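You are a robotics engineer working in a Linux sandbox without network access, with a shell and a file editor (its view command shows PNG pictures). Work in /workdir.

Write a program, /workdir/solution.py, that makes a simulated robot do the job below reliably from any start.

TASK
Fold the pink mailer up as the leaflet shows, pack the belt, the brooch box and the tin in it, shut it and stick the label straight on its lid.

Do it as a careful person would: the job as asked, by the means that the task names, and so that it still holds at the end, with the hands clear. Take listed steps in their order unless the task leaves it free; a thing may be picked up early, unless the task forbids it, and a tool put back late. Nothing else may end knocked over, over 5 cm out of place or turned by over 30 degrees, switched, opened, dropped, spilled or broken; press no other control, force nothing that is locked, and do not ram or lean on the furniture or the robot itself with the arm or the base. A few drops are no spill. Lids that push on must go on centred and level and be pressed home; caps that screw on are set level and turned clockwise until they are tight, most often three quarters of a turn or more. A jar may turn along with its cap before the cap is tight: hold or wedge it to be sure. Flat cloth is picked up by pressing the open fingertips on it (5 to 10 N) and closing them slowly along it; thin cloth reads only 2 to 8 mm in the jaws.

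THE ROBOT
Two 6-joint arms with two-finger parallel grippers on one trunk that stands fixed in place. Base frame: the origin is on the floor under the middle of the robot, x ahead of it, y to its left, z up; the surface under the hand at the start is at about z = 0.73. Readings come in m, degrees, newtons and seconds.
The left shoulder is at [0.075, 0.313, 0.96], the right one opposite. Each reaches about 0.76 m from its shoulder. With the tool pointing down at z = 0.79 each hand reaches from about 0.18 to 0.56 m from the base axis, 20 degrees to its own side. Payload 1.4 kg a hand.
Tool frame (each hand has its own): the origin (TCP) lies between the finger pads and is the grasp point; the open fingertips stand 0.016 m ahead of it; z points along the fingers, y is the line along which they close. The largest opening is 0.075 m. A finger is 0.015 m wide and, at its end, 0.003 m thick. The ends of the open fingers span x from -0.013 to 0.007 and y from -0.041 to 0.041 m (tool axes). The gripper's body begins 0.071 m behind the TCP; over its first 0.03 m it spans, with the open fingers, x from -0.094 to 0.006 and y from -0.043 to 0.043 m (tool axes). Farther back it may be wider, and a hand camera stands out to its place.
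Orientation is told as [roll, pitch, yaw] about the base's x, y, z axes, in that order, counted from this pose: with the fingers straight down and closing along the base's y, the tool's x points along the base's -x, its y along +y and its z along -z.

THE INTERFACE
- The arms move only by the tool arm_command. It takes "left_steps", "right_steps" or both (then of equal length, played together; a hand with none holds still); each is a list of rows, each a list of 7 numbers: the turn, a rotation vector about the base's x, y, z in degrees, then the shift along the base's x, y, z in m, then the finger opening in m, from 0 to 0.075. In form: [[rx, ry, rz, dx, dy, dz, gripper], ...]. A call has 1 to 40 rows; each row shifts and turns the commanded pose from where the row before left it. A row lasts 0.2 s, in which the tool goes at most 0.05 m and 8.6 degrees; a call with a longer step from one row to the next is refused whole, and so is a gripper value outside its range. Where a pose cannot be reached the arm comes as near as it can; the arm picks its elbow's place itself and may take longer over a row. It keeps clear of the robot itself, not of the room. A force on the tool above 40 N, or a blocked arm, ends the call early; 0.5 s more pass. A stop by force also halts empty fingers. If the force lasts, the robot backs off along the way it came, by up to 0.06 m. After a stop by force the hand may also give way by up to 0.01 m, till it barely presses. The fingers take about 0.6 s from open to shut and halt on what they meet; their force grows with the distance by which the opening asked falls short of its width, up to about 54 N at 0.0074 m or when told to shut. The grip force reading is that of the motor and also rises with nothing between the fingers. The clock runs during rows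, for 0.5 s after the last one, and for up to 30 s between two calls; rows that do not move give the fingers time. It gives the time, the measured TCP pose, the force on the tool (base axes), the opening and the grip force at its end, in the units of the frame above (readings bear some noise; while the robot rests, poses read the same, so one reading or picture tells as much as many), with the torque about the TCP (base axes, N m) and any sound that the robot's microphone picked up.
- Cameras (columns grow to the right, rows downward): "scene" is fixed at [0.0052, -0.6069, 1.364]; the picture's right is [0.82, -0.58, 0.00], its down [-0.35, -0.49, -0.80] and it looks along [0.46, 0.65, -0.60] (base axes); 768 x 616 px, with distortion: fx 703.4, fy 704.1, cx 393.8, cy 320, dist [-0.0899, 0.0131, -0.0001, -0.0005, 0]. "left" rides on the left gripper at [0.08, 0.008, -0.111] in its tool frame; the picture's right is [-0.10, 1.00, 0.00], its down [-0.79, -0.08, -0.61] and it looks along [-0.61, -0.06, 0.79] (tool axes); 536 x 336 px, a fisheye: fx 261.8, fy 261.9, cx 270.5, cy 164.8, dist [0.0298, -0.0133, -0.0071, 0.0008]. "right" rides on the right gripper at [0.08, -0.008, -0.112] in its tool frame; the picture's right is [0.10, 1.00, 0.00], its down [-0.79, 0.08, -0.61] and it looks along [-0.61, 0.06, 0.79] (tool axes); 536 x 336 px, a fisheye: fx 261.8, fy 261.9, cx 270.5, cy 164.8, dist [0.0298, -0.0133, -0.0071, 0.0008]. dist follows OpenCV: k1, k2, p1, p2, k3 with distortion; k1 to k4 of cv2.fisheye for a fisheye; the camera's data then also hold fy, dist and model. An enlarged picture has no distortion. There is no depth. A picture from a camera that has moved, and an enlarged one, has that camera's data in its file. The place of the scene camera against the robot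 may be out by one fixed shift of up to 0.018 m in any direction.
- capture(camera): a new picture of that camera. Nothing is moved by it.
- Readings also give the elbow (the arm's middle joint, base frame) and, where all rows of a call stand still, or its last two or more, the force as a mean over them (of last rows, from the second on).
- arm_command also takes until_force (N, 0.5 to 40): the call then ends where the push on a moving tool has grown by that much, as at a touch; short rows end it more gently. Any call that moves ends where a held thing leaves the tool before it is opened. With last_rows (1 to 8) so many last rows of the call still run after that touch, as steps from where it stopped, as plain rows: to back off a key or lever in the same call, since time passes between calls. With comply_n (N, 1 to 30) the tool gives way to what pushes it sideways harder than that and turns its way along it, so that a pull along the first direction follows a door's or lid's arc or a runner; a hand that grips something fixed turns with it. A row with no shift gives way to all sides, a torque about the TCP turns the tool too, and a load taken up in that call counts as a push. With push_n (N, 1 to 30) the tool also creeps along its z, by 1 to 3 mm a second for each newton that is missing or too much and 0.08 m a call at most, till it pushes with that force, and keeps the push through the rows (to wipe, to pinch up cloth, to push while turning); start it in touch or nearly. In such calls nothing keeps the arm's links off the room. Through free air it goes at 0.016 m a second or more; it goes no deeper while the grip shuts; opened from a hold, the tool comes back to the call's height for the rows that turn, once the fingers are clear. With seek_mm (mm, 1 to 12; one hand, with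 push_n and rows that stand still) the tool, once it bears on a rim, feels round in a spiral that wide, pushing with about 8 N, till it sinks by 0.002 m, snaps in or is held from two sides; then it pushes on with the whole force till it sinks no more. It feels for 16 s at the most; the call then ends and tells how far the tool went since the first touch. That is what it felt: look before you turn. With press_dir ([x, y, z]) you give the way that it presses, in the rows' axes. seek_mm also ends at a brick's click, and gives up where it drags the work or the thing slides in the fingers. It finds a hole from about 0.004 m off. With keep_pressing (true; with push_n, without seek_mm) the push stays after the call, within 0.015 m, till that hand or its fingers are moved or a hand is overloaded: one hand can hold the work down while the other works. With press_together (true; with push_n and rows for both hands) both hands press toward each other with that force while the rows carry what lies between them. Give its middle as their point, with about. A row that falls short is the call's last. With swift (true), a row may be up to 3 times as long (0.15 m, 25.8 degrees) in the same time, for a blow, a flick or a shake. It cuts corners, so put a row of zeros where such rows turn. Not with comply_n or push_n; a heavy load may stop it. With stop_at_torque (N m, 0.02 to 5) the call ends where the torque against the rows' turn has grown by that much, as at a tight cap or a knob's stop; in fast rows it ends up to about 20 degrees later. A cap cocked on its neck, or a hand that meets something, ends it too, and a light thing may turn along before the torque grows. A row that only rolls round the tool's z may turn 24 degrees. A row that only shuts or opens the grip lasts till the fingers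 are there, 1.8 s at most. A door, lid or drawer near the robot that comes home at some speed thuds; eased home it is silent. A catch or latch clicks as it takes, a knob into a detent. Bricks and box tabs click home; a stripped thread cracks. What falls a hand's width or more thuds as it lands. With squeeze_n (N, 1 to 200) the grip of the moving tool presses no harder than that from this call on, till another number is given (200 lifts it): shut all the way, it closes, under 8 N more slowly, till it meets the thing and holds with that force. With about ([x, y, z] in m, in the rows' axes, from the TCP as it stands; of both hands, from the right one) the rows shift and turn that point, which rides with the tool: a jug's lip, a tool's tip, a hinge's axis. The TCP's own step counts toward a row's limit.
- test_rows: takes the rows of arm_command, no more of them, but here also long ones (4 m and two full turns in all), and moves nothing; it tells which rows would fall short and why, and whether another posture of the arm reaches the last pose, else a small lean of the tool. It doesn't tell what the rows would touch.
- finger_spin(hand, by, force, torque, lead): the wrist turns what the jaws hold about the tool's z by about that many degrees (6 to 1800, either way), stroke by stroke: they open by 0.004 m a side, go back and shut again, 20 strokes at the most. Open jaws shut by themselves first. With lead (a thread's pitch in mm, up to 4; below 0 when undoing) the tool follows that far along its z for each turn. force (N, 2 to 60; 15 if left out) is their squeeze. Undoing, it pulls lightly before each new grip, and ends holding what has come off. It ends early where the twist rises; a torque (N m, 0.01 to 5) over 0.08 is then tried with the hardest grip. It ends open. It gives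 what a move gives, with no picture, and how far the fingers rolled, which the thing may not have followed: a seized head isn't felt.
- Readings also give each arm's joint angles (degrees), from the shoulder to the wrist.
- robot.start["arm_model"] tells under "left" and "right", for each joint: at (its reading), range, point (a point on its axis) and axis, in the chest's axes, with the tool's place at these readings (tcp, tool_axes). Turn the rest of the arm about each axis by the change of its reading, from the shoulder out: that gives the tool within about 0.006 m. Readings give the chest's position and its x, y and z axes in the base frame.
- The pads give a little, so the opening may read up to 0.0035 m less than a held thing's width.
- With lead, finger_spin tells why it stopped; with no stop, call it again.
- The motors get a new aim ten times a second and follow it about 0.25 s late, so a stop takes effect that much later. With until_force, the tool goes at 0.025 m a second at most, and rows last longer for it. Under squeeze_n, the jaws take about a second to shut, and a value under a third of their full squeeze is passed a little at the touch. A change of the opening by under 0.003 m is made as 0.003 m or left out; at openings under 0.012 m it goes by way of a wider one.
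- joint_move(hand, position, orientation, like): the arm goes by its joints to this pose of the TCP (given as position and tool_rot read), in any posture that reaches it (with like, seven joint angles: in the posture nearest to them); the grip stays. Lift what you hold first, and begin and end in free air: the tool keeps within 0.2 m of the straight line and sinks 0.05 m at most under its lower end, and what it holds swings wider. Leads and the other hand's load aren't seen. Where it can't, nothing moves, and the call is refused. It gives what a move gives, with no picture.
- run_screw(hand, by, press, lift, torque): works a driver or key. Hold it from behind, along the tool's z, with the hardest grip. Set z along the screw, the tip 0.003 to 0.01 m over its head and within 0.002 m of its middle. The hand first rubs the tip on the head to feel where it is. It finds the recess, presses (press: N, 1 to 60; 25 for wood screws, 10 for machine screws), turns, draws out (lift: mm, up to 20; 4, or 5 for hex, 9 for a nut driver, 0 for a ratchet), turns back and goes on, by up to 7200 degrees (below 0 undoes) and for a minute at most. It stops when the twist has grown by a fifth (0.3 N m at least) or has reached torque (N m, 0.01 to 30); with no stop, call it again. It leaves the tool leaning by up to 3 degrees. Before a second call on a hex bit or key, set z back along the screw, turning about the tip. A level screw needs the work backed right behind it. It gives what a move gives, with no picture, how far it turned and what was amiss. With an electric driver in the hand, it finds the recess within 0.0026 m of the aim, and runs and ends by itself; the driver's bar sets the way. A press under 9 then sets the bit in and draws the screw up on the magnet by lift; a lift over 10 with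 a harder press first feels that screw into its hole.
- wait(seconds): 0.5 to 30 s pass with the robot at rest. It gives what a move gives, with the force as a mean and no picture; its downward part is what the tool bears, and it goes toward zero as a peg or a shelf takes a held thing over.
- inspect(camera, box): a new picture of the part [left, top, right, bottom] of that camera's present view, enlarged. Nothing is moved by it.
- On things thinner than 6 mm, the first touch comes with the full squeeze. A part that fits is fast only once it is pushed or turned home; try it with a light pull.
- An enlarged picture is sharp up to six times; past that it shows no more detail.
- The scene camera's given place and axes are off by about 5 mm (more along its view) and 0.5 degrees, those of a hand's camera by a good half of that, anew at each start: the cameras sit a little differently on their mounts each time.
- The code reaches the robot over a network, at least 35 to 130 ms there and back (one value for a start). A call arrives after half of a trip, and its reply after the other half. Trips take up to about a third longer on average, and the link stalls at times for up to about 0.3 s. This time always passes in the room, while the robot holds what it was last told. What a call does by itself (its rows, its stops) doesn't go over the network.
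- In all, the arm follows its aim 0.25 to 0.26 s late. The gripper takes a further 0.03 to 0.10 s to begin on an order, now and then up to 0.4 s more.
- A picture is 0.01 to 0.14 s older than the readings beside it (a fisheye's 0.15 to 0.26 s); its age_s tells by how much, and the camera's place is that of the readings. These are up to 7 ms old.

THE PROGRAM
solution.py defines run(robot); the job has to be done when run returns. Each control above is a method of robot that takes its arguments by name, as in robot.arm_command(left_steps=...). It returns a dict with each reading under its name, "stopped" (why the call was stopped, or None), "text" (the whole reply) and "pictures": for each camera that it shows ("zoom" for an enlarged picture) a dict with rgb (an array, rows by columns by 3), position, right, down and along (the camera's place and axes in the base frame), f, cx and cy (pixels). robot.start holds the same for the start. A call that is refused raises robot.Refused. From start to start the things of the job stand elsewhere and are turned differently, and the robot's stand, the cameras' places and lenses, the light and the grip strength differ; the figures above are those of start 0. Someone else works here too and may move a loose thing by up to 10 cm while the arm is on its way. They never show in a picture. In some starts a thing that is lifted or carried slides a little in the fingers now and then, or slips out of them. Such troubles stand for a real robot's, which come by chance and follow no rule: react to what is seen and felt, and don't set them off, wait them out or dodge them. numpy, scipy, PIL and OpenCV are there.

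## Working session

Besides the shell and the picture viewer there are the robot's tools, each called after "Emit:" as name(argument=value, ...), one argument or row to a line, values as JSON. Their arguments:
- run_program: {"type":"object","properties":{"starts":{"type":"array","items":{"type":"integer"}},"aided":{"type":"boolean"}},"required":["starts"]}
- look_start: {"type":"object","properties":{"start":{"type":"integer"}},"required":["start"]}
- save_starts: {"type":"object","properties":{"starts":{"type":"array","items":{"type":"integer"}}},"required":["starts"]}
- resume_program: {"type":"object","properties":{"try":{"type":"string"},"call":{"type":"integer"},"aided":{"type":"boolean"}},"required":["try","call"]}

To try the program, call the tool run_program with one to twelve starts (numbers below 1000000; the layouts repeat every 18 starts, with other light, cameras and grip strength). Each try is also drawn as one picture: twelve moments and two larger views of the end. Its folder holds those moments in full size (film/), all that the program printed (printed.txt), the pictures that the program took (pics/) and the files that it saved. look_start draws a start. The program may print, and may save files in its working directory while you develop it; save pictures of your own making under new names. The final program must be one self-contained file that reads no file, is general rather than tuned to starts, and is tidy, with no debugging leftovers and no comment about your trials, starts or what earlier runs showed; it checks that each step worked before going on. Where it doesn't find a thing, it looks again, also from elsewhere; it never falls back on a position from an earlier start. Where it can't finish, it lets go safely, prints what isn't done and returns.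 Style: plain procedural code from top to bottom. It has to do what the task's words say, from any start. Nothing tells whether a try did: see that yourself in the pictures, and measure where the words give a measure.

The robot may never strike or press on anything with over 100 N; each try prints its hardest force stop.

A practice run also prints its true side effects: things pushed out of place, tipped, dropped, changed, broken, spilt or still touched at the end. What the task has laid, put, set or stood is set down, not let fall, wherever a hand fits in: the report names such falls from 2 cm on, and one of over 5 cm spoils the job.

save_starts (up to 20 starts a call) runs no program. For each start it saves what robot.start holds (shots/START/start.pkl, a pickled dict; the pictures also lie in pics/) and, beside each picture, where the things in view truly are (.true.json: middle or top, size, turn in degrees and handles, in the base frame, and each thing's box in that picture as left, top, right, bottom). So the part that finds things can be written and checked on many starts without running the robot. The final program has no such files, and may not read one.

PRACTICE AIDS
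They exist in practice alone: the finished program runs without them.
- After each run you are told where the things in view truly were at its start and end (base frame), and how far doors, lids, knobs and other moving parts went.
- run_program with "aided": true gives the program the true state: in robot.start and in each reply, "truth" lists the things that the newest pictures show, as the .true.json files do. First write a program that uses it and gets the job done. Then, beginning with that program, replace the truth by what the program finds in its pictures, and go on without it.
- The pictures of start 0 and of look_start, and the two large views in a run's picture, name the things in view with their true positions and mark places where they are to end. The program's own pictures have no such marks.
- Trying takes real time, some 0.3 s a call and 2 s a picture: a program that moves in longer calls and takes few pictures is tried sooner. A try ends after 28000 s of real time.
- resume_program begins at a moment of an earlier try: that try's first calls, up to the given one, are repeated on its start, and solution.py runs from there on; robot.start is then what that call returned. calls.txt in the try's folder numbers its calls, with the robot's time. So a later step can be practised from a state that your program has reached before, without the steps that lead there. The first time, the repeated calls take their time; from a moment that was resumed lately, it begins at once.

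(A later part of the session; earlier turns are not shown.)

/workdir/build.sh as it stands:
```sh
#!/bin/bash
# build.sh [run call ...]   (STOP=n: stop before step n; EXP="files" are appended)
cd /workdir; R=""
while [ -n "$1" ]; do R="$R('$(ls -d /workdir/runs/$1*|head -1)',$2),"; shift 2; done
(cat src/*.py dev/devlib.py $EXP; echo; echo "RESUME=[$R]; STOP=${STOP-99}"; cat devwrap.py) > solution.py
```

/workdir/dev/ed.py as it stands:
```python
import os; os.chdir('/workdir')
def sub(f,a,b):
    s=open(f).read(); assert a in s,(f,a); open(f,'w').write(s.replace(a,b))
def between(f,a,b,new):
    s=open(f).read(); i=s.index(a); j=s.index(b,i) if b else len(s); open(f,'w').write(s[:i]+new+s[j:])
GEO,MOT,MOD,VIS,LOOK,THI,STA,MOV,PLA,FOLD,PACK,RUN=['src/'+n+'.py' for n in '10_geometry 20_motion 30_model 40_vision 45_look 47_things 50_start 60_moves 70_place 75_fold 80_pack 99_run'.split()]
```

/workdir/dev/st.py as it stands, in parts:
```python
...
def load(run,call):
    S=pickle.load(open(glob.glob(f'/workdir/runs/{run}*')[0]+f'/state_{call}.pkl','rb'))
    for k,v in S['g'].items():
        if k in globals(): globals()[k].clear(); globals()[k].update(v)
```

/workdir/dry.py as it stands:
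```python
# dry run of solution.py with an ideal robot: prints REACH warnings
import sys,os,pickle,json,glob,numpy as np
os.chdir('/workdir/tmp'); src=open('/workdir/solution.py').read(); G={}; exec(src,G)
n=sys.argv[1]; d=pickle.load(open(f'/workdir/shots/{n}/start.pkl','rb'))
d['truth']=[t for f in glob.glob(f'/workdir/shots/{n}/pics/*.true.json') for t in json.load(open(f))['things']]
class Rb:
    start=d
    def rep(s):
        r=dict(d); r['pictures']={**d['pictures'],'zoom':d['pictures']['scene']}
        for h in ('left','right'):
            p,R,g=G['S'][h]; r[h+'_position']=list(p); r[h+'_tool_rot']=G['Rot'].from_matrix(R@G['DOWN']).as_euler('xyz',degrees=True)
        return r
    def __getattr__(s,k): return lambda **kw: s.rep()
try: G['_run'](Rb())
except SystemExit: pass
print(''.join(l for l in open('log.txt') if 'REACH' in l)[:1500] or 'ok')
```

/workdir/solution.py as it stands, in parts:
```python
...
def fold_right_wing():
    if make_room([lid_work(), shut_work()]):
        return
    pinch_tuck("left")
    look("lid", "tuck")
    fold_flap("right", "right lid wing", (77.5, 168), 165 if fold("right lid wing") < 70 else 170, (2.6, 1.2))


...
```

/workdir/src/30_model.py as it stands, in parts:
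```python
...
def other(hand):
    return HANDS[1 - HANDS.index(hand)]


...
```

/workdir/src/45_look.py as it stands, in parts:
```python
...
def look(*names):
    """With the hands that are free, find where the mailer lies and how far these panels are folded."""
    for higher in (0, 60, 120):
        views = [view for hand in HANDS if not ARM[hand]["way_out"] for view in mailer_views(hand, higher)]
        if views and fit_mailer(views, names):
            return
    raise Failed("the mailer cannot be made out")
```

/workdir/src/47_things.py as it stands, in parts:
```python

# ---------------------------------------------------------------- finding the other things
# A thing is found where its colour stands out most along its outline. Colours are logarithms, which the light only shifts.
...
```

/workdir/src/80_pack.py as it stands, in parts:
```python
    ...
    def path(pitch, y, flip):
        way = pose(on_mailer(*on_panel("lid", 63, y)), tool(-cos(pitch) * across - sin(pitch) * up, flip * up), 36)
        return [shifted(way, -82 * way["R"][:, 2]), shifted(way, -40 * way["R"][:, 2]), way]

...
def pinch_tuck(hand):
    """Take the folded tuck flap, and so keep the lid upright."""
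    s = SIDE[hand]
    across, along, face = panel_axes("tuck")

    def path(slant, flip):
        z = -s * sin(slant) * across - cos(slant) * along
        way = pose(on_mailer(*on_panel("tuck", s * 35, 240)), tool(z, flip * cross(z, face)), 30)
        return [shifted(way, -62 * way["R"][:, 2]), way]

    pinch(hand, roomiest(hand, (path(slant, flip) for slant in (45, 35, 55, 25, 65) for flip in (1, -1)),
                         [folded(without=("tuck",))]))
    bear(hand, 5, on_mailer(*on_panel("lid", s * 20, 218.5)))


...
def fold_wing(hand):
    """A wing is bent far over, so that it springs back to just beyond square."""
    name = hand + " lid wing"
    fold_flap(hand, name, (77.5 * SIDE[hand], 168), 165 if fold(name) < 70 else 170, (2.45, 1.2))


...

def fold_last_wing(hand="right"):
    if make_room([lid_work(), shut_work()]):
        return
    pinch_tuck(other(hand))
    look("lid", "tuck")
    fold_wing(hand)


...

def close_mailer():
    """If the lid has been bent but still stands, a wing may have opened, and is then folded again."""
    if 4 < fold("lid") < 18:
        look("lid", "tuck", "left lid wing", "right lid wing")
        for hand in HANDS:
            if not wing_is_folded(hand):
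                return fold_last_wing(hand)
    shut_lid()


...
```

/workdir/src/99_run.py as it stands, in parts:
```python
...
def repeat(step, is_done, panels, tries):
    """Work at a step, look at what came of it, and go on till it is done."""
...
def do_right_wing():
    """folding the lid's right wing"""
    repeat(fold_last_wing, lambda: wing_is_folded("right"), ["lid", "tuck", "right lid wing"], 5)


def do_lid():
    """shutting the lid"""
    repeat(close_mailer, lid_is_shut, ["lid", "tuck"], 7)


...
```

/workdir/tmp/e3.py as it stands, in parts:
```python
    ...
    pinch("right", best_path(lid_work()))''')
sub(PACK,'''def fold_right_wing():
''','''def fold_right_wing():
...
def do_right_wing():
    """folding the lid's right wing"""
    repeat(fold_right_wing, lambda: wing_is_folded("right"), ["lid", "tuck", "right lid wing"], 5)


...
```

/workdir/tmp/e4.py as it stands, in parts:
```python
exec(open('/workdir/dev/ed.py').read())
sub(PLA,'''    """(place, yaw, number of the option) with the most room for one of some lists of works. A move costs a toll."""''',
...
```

```bash
cd /workdir && sed -i 's/for slant in (45, 35, 55, 25, 65) for flip/for slant in (45, 35, 55, 25, 65, 80) for flip/' src/80_pack.py; export OMP_NUM_THREADS=1 OPENBLAS_NUM_THREADS=1; V=1 timeout 100 python3 dev/dry.py 091_start52:1677 11 2>&1 | cut -c1-170 | tail -22
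```

```text
-- do_lid
  place 9 [360.   24.3 730.7] -100 0
  room right inf
    worst p[ 79. -28. 160.] tilt93 head135 cam-135 gap30 ik-56 room-53 +hands-53 cardshort-20@[-7. -2. -3.]
    worst p[ 79. -28. 160.] tilt93 head135 cam45 gap30 ik-45 room-48 +hands-48 cardshort-20@[ 4.  2. -3.]
    worst p[ 71. -35. 160.] tilt93 head125 cam-145 gap30 ik-55 room-46 +hands-46 cardshort-21@[-7. -2. -3.]
    worst p[ 71. -35. 160.] tilt93 head125 cam35 gap30 ik-36 room-53 +hands-53 cardshort-22@[ 4.  2. -3.]
    worst p[ 86. -20. 161.] tilt92 head145 cam-125 gap30 ik-49 room-34 +hands-34 cardshort-20@[ 4. -2. -3.]
    worst p[ 86. -20. 161.] tilt92 head145 cam55 gap30 ik-53 room-44 +hands-44 cardshort-20@[-7.  2. -3.]
   do_lid FAILED no room
```

```bash
cd /workdir && python3 - <<'E'
exec(open('/workdir/dev/ed.py').read())
sub(PACK,'(45, 35, 55, 25, 65, 80)','(45, 35, 55, 25, 65)')
between(PACK,'def close_mailer():','# ------------------------------------------------------------','')
sub(PACK,'''def fold_last_wing(hand="right"):''','''def fold_right_wing():''')
sub(PACK,'''    pinch_tuck(other(hand))
    look("lid", "tuck")
    fold_wing(hand)
''','''    pinch_tuck("left")
    look("lid", "tuck")
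    fold_wing("right")
''')
sub(RUN,'repeat(fold_last_wing,','repeat(fold_right_wing,')
sub(RUN,'repeat(close_mailer, lid_is_shut, ["lid", "tuck"], 7)','repeat(shut_lid, lid_is_shut, ["lid", "tuck"], 5)')
E
for s in 51 53 54 55 58 59 60 61 62 63; do grep -E "^[0-9]+ end label" runs/089_start$s/log.txt | cut -c1-120; done; grep -E "^[0-9]+ end label" runs/090_start49/log.txt; cat src/47_things.py; ls shots/16; python3 -c "
import json;d=json.load(open('/workdir/shots/16/pics/000_scene.true.json')) if __import__('os').path.exists('/workdir/shots/16/pics/000_scene.true.json') else None
print([ (t) for t in (d if isinstance(d,list) else d.get('things',d)) if 'label' in str(t)[:40]] if d else 0)" | cut -c1-900
```

```text
1795 end label [22.6 -0.7 62. ] from tip [ 121.  339. -145.] 1.1 2 gap 75.0
1962 end label [23.  -0.9 62. ] from tip [ 112.  356. -147.] 0.4 2 gap 74.6
1653 end label [24.3 -3.8 62. ] from tip [ 128.  332. -147.] 1.1 2 gap 75.1
1732 end label [25.2 -3.3 62. ] from tip [ 118.  335. -148.] -1.5 2 gap 75.0
1681 end label [26.3  2.7 62. ] from tip [ 134.  368. -150.] -1.9 3 gap 72.7
1734 end label [26.5  1.  62. ] from tip [ 134.  369. -146.] -1.2 2 gap 72.7
1685 end label [22. -1. 62.] from tip [ 117.  356. -149.] 0.4 3 gap 73.1
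1799 end label [26.  -2.7 62. ] from tip [ 149.  331. -149.] 0.1 2 gap 74.5
2035 end label [23.7 -4.3 62. ] from tip [ 149.  319. -147.] 0.9 2 gap 75.0
1731 end label [23.9  0.5 62. ] from tip [ 136.  372. -147.] -0.9 3 gap 72.5
1838 end label [24.7 -0.4 62. ] from tip [ 110.  342. -147.] 0.1 3 gap 75.1


# ---------------------------------------------------------------- finding the other things
# A thing is found where its colour stands out most along its outline. Colours are logarithms, which the light only shifts.

def prism(corners, step, heights, colour, yaws=(0,), lean=0.0):
    """Points round the coloured part of a thing and their outward normals; with a lean, round a sheet that leans back."""
    x, y, dx, dy = edge_samples([corners], step).T
    T = turn(lean * X_AXIS)
    return dict(points=np.c_[x, y, 0 * x + heights[0]] @ T.T, normals=np.c_[dy, -dx, 0 * x] @ T.T, height=np.ptp(heights),
                colour=colour, yaws=np.array(yaws, float), step=step)


def oblong(width, length, front=None):
    front = -length / 2 if front is None else front
    return [(-width / 2, front), (width / 2, front), (width / 2, front + length), (-width / 2, front + length), (-width / 2, front)]


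def whiteness(r, g, b):
    return 1.5 * np.minimum(g, b)


SHAPES = {"belt": prism(circle(0, 0, 26, 0, 360, 25), 6, (0, 16), lambda r, g, b: 1.3 * (r - g - (r + g + b) / 6)),
          "tin": prism(circle(0, 0, 23, 0, 360, 25), 6, (0, 16), lambda r, g, b: g - np.maximum(r, b)),
          "brooch box": prism(oblong(50, 44), 6, (9, 16), lambda r, g, b: 1.3 * (b - (r + g) / 2), range(0, 180, 15)),
          "tray": prism(oblong(110, 260), 14, (0, 12), lambda r, g, b: r - b, range(0, 180, 6)),
          "label": prism(oblong(56, 76), 7, (0,), whiteness, range(-140, -39, 10)),
          "leaflet": prism(oblong(420, 297, 0), 20, (0,), whiteness, range(-115, -64, 5), 62)}
ON_PINK = {"belt": lambda r, g, b: r + g - 2 * b, "brooch box": lambda r, g, b: b - r, "label": lambda r, g, b: 1.2 * (3 * g - 2 * r)}
THINGS = {}
FEEDER_TOP = 75.5


def standing_out(views, images, shape, spots, width):
    """How well a thing shows at each of some spots (x, y, z, yaw), from 0 to 1, within a width of its outline."""
    c, s = cos(spots[:, None, 3:]), sin(spots[:, None, 3:])
    points, normals = (c * v * (1, 1, 0) + s * cross(UP, v) + v * UP for v in (shape["points"], shape["normals"]))
    points = points + spots[:, None, :3]
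    total = weight = 0
    for view, image in zip(views, images):
        rim = points + shape["height"] * UP * (dot(view["eye"] - points, normals) < 0)
        inner, outer = project(view, rim - width * normals), project(view, rim + width * normals)
        seen = (1 - sample(view["behind arms"], inner)) * (1 - sample(view["behind arms"], outer))
        total = total + (np.tanh((sample(image, inner) - sample(image, outer)) / 0.6) * seen).sum(1)
        weight = weight + seen.sum(1)
    return total / np.maximum(weight, 0.7 * len(shape["points"]) * len(views) ** 0.5)


def locate(name, views, middle, reach):
    """The foot, yaw and clearness of a thing, at the best of the places within reach of a middle."""
    shape = SHAPES[name]
    colour = ON_PINK[name] if name in ON_PINK and is_inside(middle) else shape["colour"]
    images = [colour(*view["tones"].transpose(2, 0, 1)[:3]) for view in views]
    step = shape["step"]
    xs, ys = (m + np.arange(-r, r + 1, step) for m, r in zip(middle, np.broadcast_to(reach, 2)))
    spots = np.stack(np.meshgrid(xs, ys, middle[2:], shape["yaws"]), -1).reshape(-1, 4)
    scores = np.concatenate([standing_out(views, images, shape, part, 0.8 * step)
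                             for part in np.array_split(spots, len(spots) // 2000 + 1)])
    spots = spots[np.argsort(-scores)[:12]]
    spin = np.ptp(shape["yaws"][:2]) / step
    moves = np.stack(np.meshgrid((-1, 0, 1), (-1, 0, 1), 0, (-spin, 0, spin)), -1).reshape(-1, 4)
    for size in step * 0.72 ** np.arange(2, 11):
        spots = np.unique((spots[:, None] + size * moves).reshape(-1, 4), axis=0)
        scores = standing_out(views, images, shape, spots, max(1.5 * size, 0.25 * step))
        spots = spots[np.argsort(-scores)[:3]]
    return dict(foot=spots[0, :3], yaw=spots[0, 3], clearness=scores.max())


def furnish():
    """Boxes round the things that the hands and the mailer are to keep clear of."""
    def box(name, middle, half, lean=0.0):
        R = turn(THINGS[name]["yaw"] * UP) @ turn(lean * X_AXIS)
        return THINGS[name]["foot"] + R @ vec(*middle), R, vec(*half)

    ROOM.clear()
    ROOM.update(tray=box("tray", (0, 0, 6), (55, 130, 6)), leaflet=box("leaflet", (0, 148, -40), (210, 149, 40), 62),
                feeder=box("feeder", (0, 45, -38), (60, 59, 38)))
    if THINGS["label"]["foot"][2] > MAILER["place"][2] + FEEDER_TOP - 5:
        ROOM["label"] = box("label", (0, 0, 0), (28, 38, 1))
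    ROOM.update({name: box(name, (0, 0, 8), (23, 23, 8)) for name in GOODS if not is_inside(THINGS[name]["foot"])})


def is_inside(point):
    return (np.abs(in_mailer(point)[:2]) < (82, 54)).all()


def on_ground(point):
    """The point under this one on the tray's floor, on the mailer's base or on the table."""
    in_tray = (np.abs((point - THINGS["tray"]["foot"]) @ turn(THINGS["tray"]["yaw"] * UP))[:2] < (55, 130)).all()
    return vec(*point[:2], MAILER["place"][2] + (6 if in_tray else CARD * is_inside(point)))


def spot(name, views, middle, reach):
    """Note where a thing is, if it shows clearly within reach of a middle."""
    found = locate(name, views, middle, reach) if views else dict(clearness=0)
    least = 0.55 if name == "label" else 0.2
    if name in GOODS and found["clearness"] > least:
        found = locate(name, views, on_ground(found["foot"]), 6)
    note("spot", name, len(views), *found.values(), off_truth(name, found))  #dev
    if found["clearness"] > least:
        THINGS[name] = found
    return found["clearness"] > least


def view_over(hand, point, height=250):
    out = unit((point - SHOULDER[hand]) * (1, 1, 0))
    view = view_from(hand, [point + (height + up) * UP - back * out for back in (50, 110, 170, 0, 230, 290) for up in (0, 50, -40)], point)
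    keep("thing", [view] if view else [])  #dev
    return [view] if view else []


def survey():
    """Find the tray and its things on the left, the label on the right, and the leaflet behind the blank."""
    edge, table = STATE["table edge"], MAILER["place"][2]
    searches = (("left", 300, {"tray": 0, **dict.fromkeys(GOODS, 6)}), ("right", -330, {"label": FEEDER_TOP}))
    ahead = []
    for hand, y, heights in searches:
        views, missing = [], list(heights)
        for dx, dy in ((0, 0), (130, -70), (-90, 90), (130, 120), (-90, -110)):
            views += view_over(hand, vec(edge + 200 + dx, y + dy * np.sign(y), table), 400)
            if len(views) > 1:
                missing = [name for name in missing if not spot(name, views, vec(edge + 260, y, table + heights[name]), (260, 230))]
            if not missing:
                break
        if missing:
            raise Failed(f"the {missing[0]} was not found")
        ahead += [view_from(hand, [vec(edge + x, 0.5 * y, 1100) for x in (110, 70, 150, 30)], vec(edge + 470, -60, table + 80))]
        go_home(hand)
    if not spot("leaflet", [view for view in ahead if view], vec(edge + 460, -60, table), (100, 300)):
        raise Failed("the leaflet was not found")
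    THINGS["feeder"] = THINGS["label"]
    furnish()


def look_for(name, hand, places):
    """Find a thing anew, at the first of some places near which it shows."""
    for place in places:
        views = view_over(hand, place)
        if is_inside(place):
            place = on_mailer(0, 0, in_mailer(place)[2])
        if spot(name, views, place, 60 if is_inside(place) else 150):
            furnish()
            return
    raise Failed(f"the {name} is not to be seen")
pics
start.pkl
[{'name': 'label', 'centre': [0.493, -0.339, 0.805], 'size': [0.056, 0.076, 0.0], 'yaw': -94.0, 'tilt': 0, 'foot_top_z': [0.805, 0.806], 'box': [519, 166, 556, 208]}, {'name': 'label feeder', 'centre': [0.538, -0.342, 0.767], 'size': [0.12, 0.118, 0.075], 'yaw': -94.0, 'tilt': 0, 'foot_top_z': [0.73, 0.805], 'box': [488, 133, 564, 208]}]
```

```bash
cd /workdir && ./build.sh && rm -rf old/src_092 && cp -r src old/src_092 && python3 -m pyflakes solution.py 2>/dev/null | head
```

```text
(no output)
```

Emit:
run_program(
  starts=[64,65,66,67,68,69,70,71,72,73,74,75],
  aided=true,
)

```text
start 64: the program ran to its end; ended at 1857 s after 1608 calls; force stops 2, the hardest at 41 N; side effects: none; picture: runs/092_start64/film.png
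truly, at the start (base frame, m): pink mailer middle [0.33, -0.008, 0.731], turned -109.0 degrees; belt middle [0.605, 0.311, 0.744], turned 79.0 degrees; pink mailer inside top [0.334, -0.009, 0.733], turned -109.0 degrees; brooch box middle [0.526, 0.326, 0.744], turned 83.0 degrees; tin middle [0.448, 0.341, 0.744], turned 79.0 degrees; label middle [0.421, -0.247, 0.805], turned -110.0 degrees; label feeder middle [0.464, -0.262, 0.767], turned -110.0 degrees; yellow t-shirt middle [0.585, -0.525, 0.736], its own corners (two of the hem, then the upper outer ends) [[0.419, -0.649, 0.732], [0.751, -0.649, 0.732], [0.654, -0.546, 0.735], [0.516, -0.541, 0.735]], the middle of its top edge [0.585, -0.625, 0.736], 51% lying open; pink mailer right inner wall middle [0.268, -0.183, 0.731], turned to 0.0 degrees (shut 90.0, open 0.0); pink mailer right lid wing middle [0.455, -0.157, 0.731], turned to 0.0 degrees (shut 90.0, open 0.0); pink mailer right wall top middle [0.279, -0.152, 0.731], turned to 0.0 degrees (shut 90.0, open 0.0); pink mailer right back ear middle [0.372, -0.138, 0.731], turned to 0.0 degrees (shut 90.0, open 0.0); pink mailer right outer wall middle [0.29, -0.12, 0.731], turned to -0.0 degrees (shut 90.0, open 0.0); order tray middle [0.526, 0.326, 0.736], turned 79.0 degrees
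truly, at the end (base frame, m): pink mailer middle [0.398, 0.093, 0.731], turned -85.0 degrees; belt middle [0.605, 0.311, 0.744], turned 79.0 degrees; pink mailer inside top [0.402, 0.093, 0.733], turned -85.0 degrees; brooch box middle [0.526, 0.326, 0.744], turned 83.0 degrees; tin middle [0.448, 0.341, 0.744], turned 79.0 degrees; pink mailer left lid wing middle [0.44, 0.197, 0.845], turned to 0.0 degrees (shut 90.0, open 0.0); pink mailer left wall top middle [0.39, 0.178, 0.793], turned to 88.2 degrees (shut 90.0, open 0.0); pink mailer left outer wall middle [0.39, 0.181, 0.762], turned to 89.6 degrees (shut 90.0, open 0.0); pink mailer left inner wall middle [0.39, 0.174, 0.763], turned to 91.1 degrees (shut 90.0, open 0.0); label feeder middle [0.464, -0.262, 0.767], turned -110.0 degrees; pink mailer tuck flap middle [0.448, 0.098, 0.924], turned to 0.4 degrees (shut 90.0, open 0.0); pink mailer lid middle [0.45, 0.098, 0.845], turned to -0.3 degrees (shut 90.0, open 0.0); order tray middle [0.526, 0.326, 0.736], turned 79.0 degrees; pink mailer front wall middle [0.345, 0.088, 0.762], turned to 91.2 degrees (shut 90.0, open 0.0); pink mailer back wall middle [0.451, 0.098, 0.762], turned to 91.2 degrees (shut 90.0, open 0.0); pink mailer right inner wall middle [0.411, -0.047, 0.803], turned to -0.7 degrees (shut 90.0, open 0.0)
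truly, parts that move: pink mailer right inner wall turns from 90 (shut) to 0 (open) degrees: 0 at the start, -0.8 to 10.1 on the way, -0.7 at the end; pink mailer right lid wing turns from 90 (shut) to 0 (open) degrees: 0 at the start, -3 to 0.2 on the way, -0.9 at the end; pink mailer right wall top turns from 90 (shut) to 0 (open) degrees: 0 at the start, -0.9 to 115.4 on the way, 53 at the end; pink mailer right back ear turns from 90 (shut) to 0 (open) degrees: 0 at the start, -9.2 to 154.6 on the way, 87.2 at the end; pink mailer right outer wall turns from 90 (shut) to 0 (open) degrees: -0 at the start, -0.2 to 68.1 on the way, 34.8 at the end; pink mailer left inner wall turns from 90 (shut) to 0 (open) degrees: 0 at the start, 0 to 110 on the way, 91.1 at the end; pink mailer left front ear turns from 90 (shut) to 0 (open) degrees: -0 at the start, -6.5 to 160.4 on the way, 89.5 at the end; pink mailer left wall top turns from 90 (shut) to 0 (open) degrees: 0 at the start, -0.1 to 90 on the way, 88.2 at the end
Trouble: the arms cannot make a move: right hand would fall short: row 19 (row 19: the arm would meet the other arm; short by 0.009 m and 2.0 degrees; no clear posture reaches the last pose from here; it does with the tool turned by [7.0, -12.0, 6.0] degrees about the base axes)
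Trouble: an arm was stopped: stopped in row 25 (right hand): the force on the tool passed its limit at 41 N (the readings are from after the stop); the commanded pose is now the measured one
Trouble: the right side's tabs did not click
Trouble: the right side's tabs did not click
Trouble: the right side's tabs did not click
FAILED do_right_side Failed('it did not work in several tries')

start 65: the program ran to its end; ended at 2206 s after 1882 calls; force stops 1, the hardest at 40 N; side effects: none; picture: runs/092_start65/film.png
truly, at the start (base frame, m): pink mailer middle [0.459, -0.152, 0.731], turned -127.0 degrees; belt middle [0.475, 0.192, 0.744], turned -64.0 degrees; pink mailer inside top [0.462, -0.154, 0.733], turned -127.0 degrees; brooch box middle [0.547, 0.226, 0.744], turned -60.0 degrees; tin middle [0.619, 0.261, 0.744], turned -64.0 degrees; label middle [0.475, -0.451, 0.805], turned -90.0 degrees; pink mailer right front ear middle [0.328, -0.189, 0.731], turned to -0.0 degrees (shut 90.0, open 0.0); pink mailer front wall middle [0.392, -0.102, 0.731], turned to 0.0 degrees (shut 90.0, open 0.0); pink mailer right outer wall middle [0.388, -0.247, 0.731], turned to -0.0 degrees (shut 90.0, open 0.0); pink mailer right wall top middle [0.368, -0.274, 0.731], turned to 0.0 degrees (shut 90.0, open 0.0); pink mailer right inner wall middle [0.348, -0.301, 0.731], turned to 0.0 degrees (shut 90.0, open 0.0); pink mailer left front ear middle [0.458, -0.015, 0.731], turned to -0.0 degrees (shut 90.0, open 0.0); pink mailer right back ear middle [0.461, -0.289, 0.731], turned to 0.0 degrees (shut 90.0, open 0.0); pink mailer back wall middle [0.527, -0.203, 0.731], turned to -0.0 degrees (shut 90.0, open 0.0); pink mailer left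 outer wall middle [0.53, -0.057, 0.731], turned to -0.0 degrees (shut 90.0, open 0.0); pink mailer left wall top middle [0.551, -0.029, 0.731], turned to 0.0 degrees (shut 90.0, open 0.0)
truly, at the end (base frame, m): label middle [0.411, -0.041, 0.792], turned -94.0 degrees; label feeder middle [0.52, -0.451, 0.767], turned -91.0 degrees; pink mailer right wall top middle [0.409, -0.1, 0.793], turned to 90.4 degrees (shut 90.0, open 0.0); pink mailer right outer wall middle [0.408, -0.104, 0.762], turned to 89.5 degrees (shut 90.0, open 0.0); pink mailer right inner wall middle [0.409, -0.096, 0.762], turned to 88.9 degrees (shut 90.0, open 0.0); pink mailer right lid wing middle [0.41, -0.092, 0.768], turned to 91.1 degrees (shut 90.0, open 0.0); pink mailer left wall top middle [0.42, 0.07, 0.793], turned to 88.0 degrees (shut 90.0, open 0.0); pink mailer left outer wall middle [0.42, 0.073, 0.762], turned to 89.5 degrees (shut 90.0, open 0.0); order tray middle [0.547, 0.226, 0.736], turned -64.0 degrees; pink mailer left inner wall middle [0.419, 0.066, 0.763], turned to 91.3 degrees (shut 90.0, open 0.0); pink mailer left lid wing middle [0.42, 0.062, 0.768], turned to 90.2 degrees (shut 90.0, open 0.0); pink mailer front wall middle [0.36, -0.012, 0.762], turned to 89.3 degrees (shut 90.0, open 0.0); pink mailer tuck flap middle [0.363, -0.012, 0.761], turned to 88.2 degrees (shut 90.0, open 0.0); pink mailer lid middle [0.414, -0.015, 0.79], turned to 91.4 degrees (shut 90.0, open 0.0)
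truly, parts that move: pink mailer right front ear turns from 90 (shut) to 0 (open) degrees: -0 at the start, -11.6 to 159.9 on the way, 89.5 at the end; pink mailer front wall turns from 90 (shut) to 0 (open) degrees: 0 at the start, 0 to 140.5 on the way, 89.3 at the end; pink mailer right outer wall turns from 90 (shut) to 0 (open) degrees: -0 at the start, -0 to 90.4 on the way, 89.5 at the end; pink mailer right wall top turns from 90 (shut) to 0 (open) degrees: 0 at the start, -0.1 to 98.2 on the way, 90.4 at the end; pink mailer right inner wall turns from 90 (shut) to 0 (open) degrees: 0 at the start, 0 to 104.9 on the way, 88.9 at the end; pink mailer left front ear turns from 90 (shut) to 0 (open) degrees: -0 at the start, -11.6 to 160 on the way, 89.5 at the end; pink mailer right back ear turns from 90 (shut) to 0 (open) degrees: 0 at the start, -8.6 to 153.1 on the way, 89.5 at the end; pink mailer back wall turns from 90 (shut) to 0 (open) degrees: -0 at the start, -0 to 140.4 on the way, 91.1 at the end
Trouble: the arms cannot make a move: right hand would fall short: row 18, 19, 20 (row 18: the arm would meet the other arm; short by 0.005 m and 1.0 degrees; no clear posture reaches the last pose from here; it does with the tool turned by [8.0, -12.0, 5.0] degrees about the base axes)
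Trouble: an arm was stopped: stopped in row 5 (left hand): the held thing left the tool; the commanded pose is now the measured one

start 66: the program ran to its end; ended at 2155 s after 1759 calls; force stops 0; side effects: none; picture: runs/092_start66/film.png
truly, at the start (base frame, m): pink mailer middle [0.312, -0.157, 0.731], turned -88.0 degrees; belt middle [0.277, 0.217, 0.744], turned -90.0 degrees; pink mailer inside top [0.316, -0.157, 0.733], turned -88.0 degrees; brooch box middle [0.357, 0.217, 0.744], turned -86.0 degrees; tin middle [0.437, 0.218, 0.744], turned -90.0 degrees; label middle [0.313, -0.47, 0.805], turned -100.0 degrees; pink mailer right outer wall middle [0.317, -0.276, 0.731], turned to -0.0 degrees (shut 90.0, open 0.0); pink mailer right back ear middle [0.4, -0.262, 0.731], turned to 0.0 degrees (shut 90.0, open 0.0); pink mailer right wall top middle [0.318, -0.31, 0.731], turned to 0.0 degrees (shut 90.0, open 0.0); pink mailer back wall middle [0.396, -0.153, 0.731], turned to -0.0 degrees (shut 90.0, open 0.0); pink mailer right front ear middle [0.233, -0.269, 0.731], turned to -0.0 degrees (shut 90.0, open 0.0); pink mailer front wall middle [0.228, -0.161, 0.731], turned to 0.0 degrees (shut 90.0, open 0.0); pink mailer right inner wall middle [0.32, -0.343, 0.731], turned to 0.0 degrees (shut 90.0, open 0.0); pink mailer right lid wing middle [0.484, -0.249, 0.731], turned to 0.0 degrees (shut 90.0, open 0.0); pink mailer lid middle [0.479, -0.15, 0.731], turned to -0.0 degrees (shut 90.0, open 0.0); pink mailer left outer wall middle [0.307, -0.038, 0.731], turned to -0.0 degrees (shut 90.0, open 0.0)
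truly, at the end (base frame, m): pink mailer middle [0.384, -0.033, 0.731], turned -88.0 degrees; belt middle [0.409, 0.011, 0.741], turned -15.0 degrees; pink mailer inside top [0.388, -0.033, 0.733], turned -88.0 degrees; brooch box middle [0.413, -0.075, 0.741], turned -84.0 degrees; tin middle [0.363, -0.031, 0.741], turned -94.0 degrees; label middle [0.313, -0.47, 0.805], turned -100.0 degrees; label feeder middle [0.357, -0.478, 0.767], turned -100.0 degrees; order tray middle [0.357, 0.217, 0.736], turned -90.0 degrees; pink mailer right lid wing middle [0.443, -0.131, 0.845], turned to -0.4 degrees (shut 90.0, open 0.0); pink mailer right wall top middle [0.387, -0.118, 0.793], turned to 89.2 degrees (shut 90.0, open 0.0); pink mailer right outer wall middle [0.387, -0.122, 0.762], turned to 89.5 degrees (shut 90.0, open 0.0); pink mailer right inner wall middle [0.387, -0.114, 0.763], turned to 90.1 degrees (shut 90.0, open 0.0); pink mailer left lid wing middle [0.437, 0.068, 0.845], turned to 0.0 degrees (shut 90.0, open 0.0); pink mailer right back ear middle [0.417, -0.117, 0.761], turned to 89.5 degrees (shut 90.0, open 0.0); pink mailer left wall top middle [0.382, 0.052, 0.793], turned to 87.9 degrees (shut 90.0, open 0.0); pink mailer left outer wall middle [0.382, 0.055, 0.762], turned to 89.5 degrees (shut 90.0, open 0.0)
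truly, parts that move: pink mailer right outer wall turns from 90 (shut) to 0 (open) degrees: -0 at the start, -0 to 90.4 on the way, 89.5 at the end; pink mailer right back ear turns from 90 (shut) to 0 (open) degrees: 0 at the start, -11 to 157.4 on the way, 89.5 at the end; pink mailer right wall top turns from 90 (shut) to 0 (open) degrees: 0 at the start, -0.4 to 98.3 on the way, 89.2 at the end; pink mailer back wall turns from 90 (shut) to 0 (open) degrees: -0 at the start, -0.1 to 141.5 on the way, 89.9 at the end; pink mailer right front ear turns from 90 (shut) to 0 (open) degrees: -0 at the start, -12.9 to 160.4 on the way, 89.5 at the end; pink mailer front wall turns from 90 (shut) to 0 (open) degrees: 0 at the start, 0 to 141.1 on the way, 89.9 at the end; pink mailer right inner wall turns from 90 (shut) to 0 (open) degrees: 0 at the start, 0 to 108.6 on the way, 90.1 at the end; pink mailer right lid wing turns from 90 (shut) to 0 (open) degrees: 0 at the start, -2 to 3.6 on the way, -0.4 at the end
FAILED do_left_flaps Failed('it did not work in several tries')

start 67: the program ran to its end; ended at 2122 s after 1830 calls; force stops 0; side effects: none; picture: runs/092_start67/film.png
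truly, at the start (base frame, m): pink mailer middle [0.347, -0.066, 0.731], turned -88.0 degrees; belt middle [0.309, 0.276, 0.744], turned -87.0 degrees; pink mailer inside top [0.351, -0.066, 0.733], turned -88.0 degrees; brooch box middle [0.389, 0.281, 0.744], turned -83.0 degrees; tin middle [0.469, 0.285, 0.744], turned -87.0 degrees; label middle [0.414, -0.302, 0.805], turned -121.0 degrees; pink mailer left inner wall middle [0.342, 0.12, 0.731], turned to 0.0 degrees (shut 90.0, open 0.0); pink mailer left wall top middle [0.343, 0.087, 0.731], turned to 0.0 degrees (shut 90.0, open 0.0); order tray middle [0.389, 0.281, 0.736], turned -87.0 degrees; pink mailer left outer wall middle [0.344, 0.053, 0.731], turned to -0.0 degrees (shut 90.0, open 0.0); pink mailer left back ear middle [0.427, 0.045, 0.731], turned to 0.0 degrees (shut 90.0, open 0.0); pink mailer left front ear middle [0.261, 0.041, 0.731], turned to -0.0 degrees (shut 90.0, open 0.0); pink mailer front wall middle [0.263, -0.068, 0.731], turned to 0.0 degrees (shut 90.0, open 0.0); pink mailer right front ear middle [0.267, -0.177, 0.731], turned to -0.0 degrees (shut 90.0, open 0.0); pink mailer left lid wing middle [0.512, 0.038, 0.731], turned to 0.0 degrees (shut 90.0, open 0.0); pink mailer right outer wall middle [0.35, -0.185, 0.731], turned to -0.0 degrees (shut 90.0, open 0.0)
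truly, at the end (base frame, m): pink mailer middle [0.36, -0.007, 0.731], turned -94.0 degrees; label middle [0.358, -0.028, 0.792], turned -93.0 degrees; order tray middle [0.389, 0.281, 0.736], turned -87.0 degrees; label feeder middle [0.453, -0.326, 0.767], turned -121.0 degrees; pink mailer right wall top middle [0.354, -0.092, 0.793], turned to 89.1 degrees (shut 90.0, open 0.0); pink mailer right outer wall middle [0.354, -0.095, 0.762], turned to 89.5 degrees (shut 90.0, open 0.0); pink mailer left wall top middle [0.366, 0.078, 0.793], turned to 87.9 degrees (shut 90.0, open 0.0); pink mailer right inner wall middle [0.354, -0.088, 0.763], turned to 90.2 degrees (shut 90.0, open 0.0); pink mailer right lid wing middle [0.356, -0.083, 0.768], turned to 91.6 degrees (shut 90.0, open 0.0); pink mailer left front ear middle [0.335, 0.08, 0.761], turned to 89.5 degrees (shut 90.0, open 0.0); pink mailer left outer wall middle [0.366, 0.082, 0.762], turned to 89.5 degrees (shut 90.0, open 0.0); pink mailer left inner wall middle [0.365, 0.074, 0.763], turned to 91.4 degrees (shut 90.0, open 0.0); pink mailer left lid wing middle [0.366, 0.07, 0.768], turned to 90.6 degrees (shut 90.0, open 0.0); pink mailer lid middle [0.36, -0.007, 0.79], turned to 91.4 degrees (shut 90.0, open 0.0); pink mailer front wall middle [0.306, -0.003, 0.762], turned to 89.3 degrees (shut 90.0, open 0.0); pink mailer tuck flap middle [0.309, -0.003, 0.761], turned to 88.2 degrees (shut 90.0, open 0.0)
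truly, parts that move: pink mailer left inner wall turns from 90 (shut) to 0 (open) degrees: 0 at the start, 0 to 108.8 on the way, 91.4 at the end; pink mailer left wall top turns from 90 (shut) to 0 (open) degrees: 0 at the start, -0.1 to 90.8 on the way, 87.9 at the end; pink mailer left outer wall turns from 90 (shut) to 0 (open) degrees: -0 at the start, -0.3 to 90.4 on the way, 89.5 at the end; pink mailer left back ear turns from 90 (shut) to 0 (open) degrees: 0 at the start, -9.9 to 157.1 on the way, 89.5 at the end; pink mailer left front ear turns from 90 (shut) to 0 (open) degrees: -0 at the start, -12.5 to 159.1 on the way, 89.5 at the end; pink mailer front wall turns from 90 (shut) to 0 (open) degrees: 0 at the start, 0 to 140.9 on the way, 89.3 at the end; pink mailer right front ear turns from 90 (shut) to 0 (open) degrees: -0 at the start, -12.5 to 160.3 on the way, 89.5 at the end; pink mailer left lid wing turns from 90 (shut) to 0 (open) degrees: 0 at the start, 0 to 161.2 on the way, 90.6 at the end
Trouble: an arm was stopped: stopped in row 6 (left hand): the held thing left the tool; the commanded pose is now the measured one

start 68: the program ran to its end; ended at 2291 s after 1990 calls; force stops 0; side effects: none; picture: runs/092_start68/film.png
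truly, at the start (base frame, m): pink mailer middle [0.433, -0.158, 0.731], turned -78.0 degrees; belt middle [0.397, 0.133, 0.744], turned 3.0 degrees; pink mailer inside top [0.437, -0.157, 0.733], turned -78.0 degrees; brooch box middle [0.393, 0.213, 0.744], turned 7.0 degrees; tin middle [0.389, 0.293, 0.744], turned 3.0 degrees; label middle [0.428, -0.461, 0.805], turned -113.0 degrees; pink mailer front wall middle [0.351, -0.176, 0.731], turned to 0.0 degrees (shut 90.0, open 0.0); pink mailer right front ear middle [0.375, -0.282, 0.731], turned to -0.0 degrees (shut 90.0, open 0.0); pink mailer right outer wall middle [0.458, -0.275, 0.731], turned to -0.0 degrees (shut 90.0, open 0.0); pink mailer left front ear middle [0.329, -0.069, 0.731], turned to -0.0 degrees (shut 90.0, open 0.0); pink mailer right wall top middle [0.465, -0.308, 0.731], turned to 0.0 degrees (shut 90.0, open 0.0); pink mailer left outer wall middle [0.408, -0.042, 0.731], turned to -0.0 degrees (shut 90.0, open 0.0); pink mailer back wall middle [0.516, -0.141, 0.731], turned to -0.0 degrees (shut 90.0, open 0.0); pink mailer right inner wall middle [0.472, -0.34, 0.731], turned to 0.0 degrees (shut 90.0, open 0.0); pink mailer right back ear middle [0.537, -0.247, 0.731], turned to 0.0 degrees (shut 90.0, open 0.0); pink mailer left wall top middle [0.401, -0.009, 0.731], turned to 0.0 degrees (shut 90.0, open 0.0)
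truly, at the end (base frame, m): label middle [0.37, -0.046, 0.792], turned -93.0 degrees; label feeder middle [0.469, -0.479, 0.767], turned -113.0 degrees; order tray middle [0.393, 0.213, 0.736], turned 3.0 degrees; pink mailer right wall top middle [0.364, -0.108, 0.793], turned to 89.2 degrees (shut 90.0, open 0.0); pink mailer right outer wall middle [0.364, -0.111, 0.762], turned to 89.5 degrees (shut 90.0, open 0.0); pink mailer right inner wall middle [0.364, -0.104, 0.763], turned to 90.1 degrees (shut 90.0, open 0.0); pink mailer right lid wing middle [0.366, -0.099, 0.768], turned to 91.1 degrees (shut 90.0, open 0.0); pink mailer left wall top middle [0.374, 0.062, 0.793], turned to 89.5 degrees (shut 90.0, open 0.0); pink mailer left outer wall middle [0.375, 0.065, 0.762], turned to 89.5 degrees (shut 90.0, open 0.0); pink mailer left inner wall middle [0.374, 0.058, 0.763], turned to 89.8 degrees (shut 90.0, open 0.0); pink mailer lid middle [0.37, -0.023, 0.79], turned to 91.4 degrees (shut 90.0, open 0.0); pink mailer front wall middle [0.315, -0.02, 0.762], turned to 89.3 degrees (shut 90.0, open 0.0); pink mailer back wall middle [0.422, -0.026, 0.762], turned to 91.1 degrees (shut 90.0, open 0.0)
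truly, parts that move: pink mailer front wall turns from 90 (shut) to 0 (open) degrees: 0 at the start, 0 to 141.4 on the way, 89.3 at the end; pink mailer right front ear turns from 90 (shut) to 0 (open) degrees: -0 at the start, -13.6 to 161.7 on the way, 89.5 at the end; pink mailer right outer wall turns from 90 (shut) to 0 (open) degrees: -0 at the start, -0.2 to 90 on the way, 89.5 at the end; pink mailer left front ear turns from 90 (shut) to 0 (open) degrees: -0 at the start, -13.6 to 157.2 on the way, 89.5 at the end; pink mailer right wall top turns from 90 (shut) to 0 (open) degrees: 0 at the start, -0.4 to 98.2 on the way, 89.2 at the end; pink mailer left outer wall turns from 90 (shut) to 0 (open) degrees: -0 at the start, -0.2 to 90.3 on the way, 89.5 at the end; pink mailer back wall turns from 90 (shut) to 0 (open) degrees: -0 at the start, -0 to 139.8 on the way, 91.1 at the end; pink mailer right inner wall turns from 90 (shut) to 0 (open) degrees: 0 at the start, -0.1 to 109 on the way, 90.1 at the end

start 69: the program ran to its end; ended at 1375 s after 1148 calls; force stops 0; side effects: none; picture: runs/092_start69/film.png
truly, at the start (base frame, m): pink mailer middle [0.377, -0.116, 0.731], turned -81.0 degrees; belt middle [0.529, 0.12, 0.744], turned -4.0 degrees; pink mailer inside top [0.381, -0.115, 0.733], turned -81.0 degrees; brooch box middle [0.535, 0.2, 0.744], turned 0.0 degrees; tin middle [0.54, 0.279, 0.744], turned -4.0 degrees; label middle [0.462, -0.37, 0.805], turned -107.0 degrees; pink mailer right front ear middle [0.313, -0.237, 0.731], turned to -0.0 degrees (shut 90.0, open 0.0); pink mailer right outer wall middle [0.397, -0.233, 0.731], turned to -0.0 degrees (shut 90.0, open 0.0); pink mailer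 front wall middle [0.294, -0.129, 0.731], turned to 0.0 degrees (shut 90.0, open 0.0); pink mailer right wall top middle [0.402, -0.267, 0.731], turned to 0.0 degrees (shut 90.0, open 0.0); pink mailer right inner wall middle [0.408, -0.299, 0.731], turned to 0.0 degrees (shut 90.0, open 0.0); pink mailer right back ear middle [0.477, -0.209, 0.731], turned to 0.0 degrees (shut 90.0, open 0.0); pink mailer back wall middle [0.461, -0.102, 0.731], turned to -0.0 degrees (shut 90.0, open 0.0); pink mailer left front ear middle [0.278, -0.022, 0.731], turned to -0.0 degrees (shut 90.0, open 0.0); pink mailer left outer wall middle [0.358, 0.002, 0.731], turned to -0.0 degrees (shut 90.0, open 0.0); pink mailer right lid wing middle [0.559, -0.186, 0.731], turned to 0.0 degrees (shut 90.0, open 0.0)
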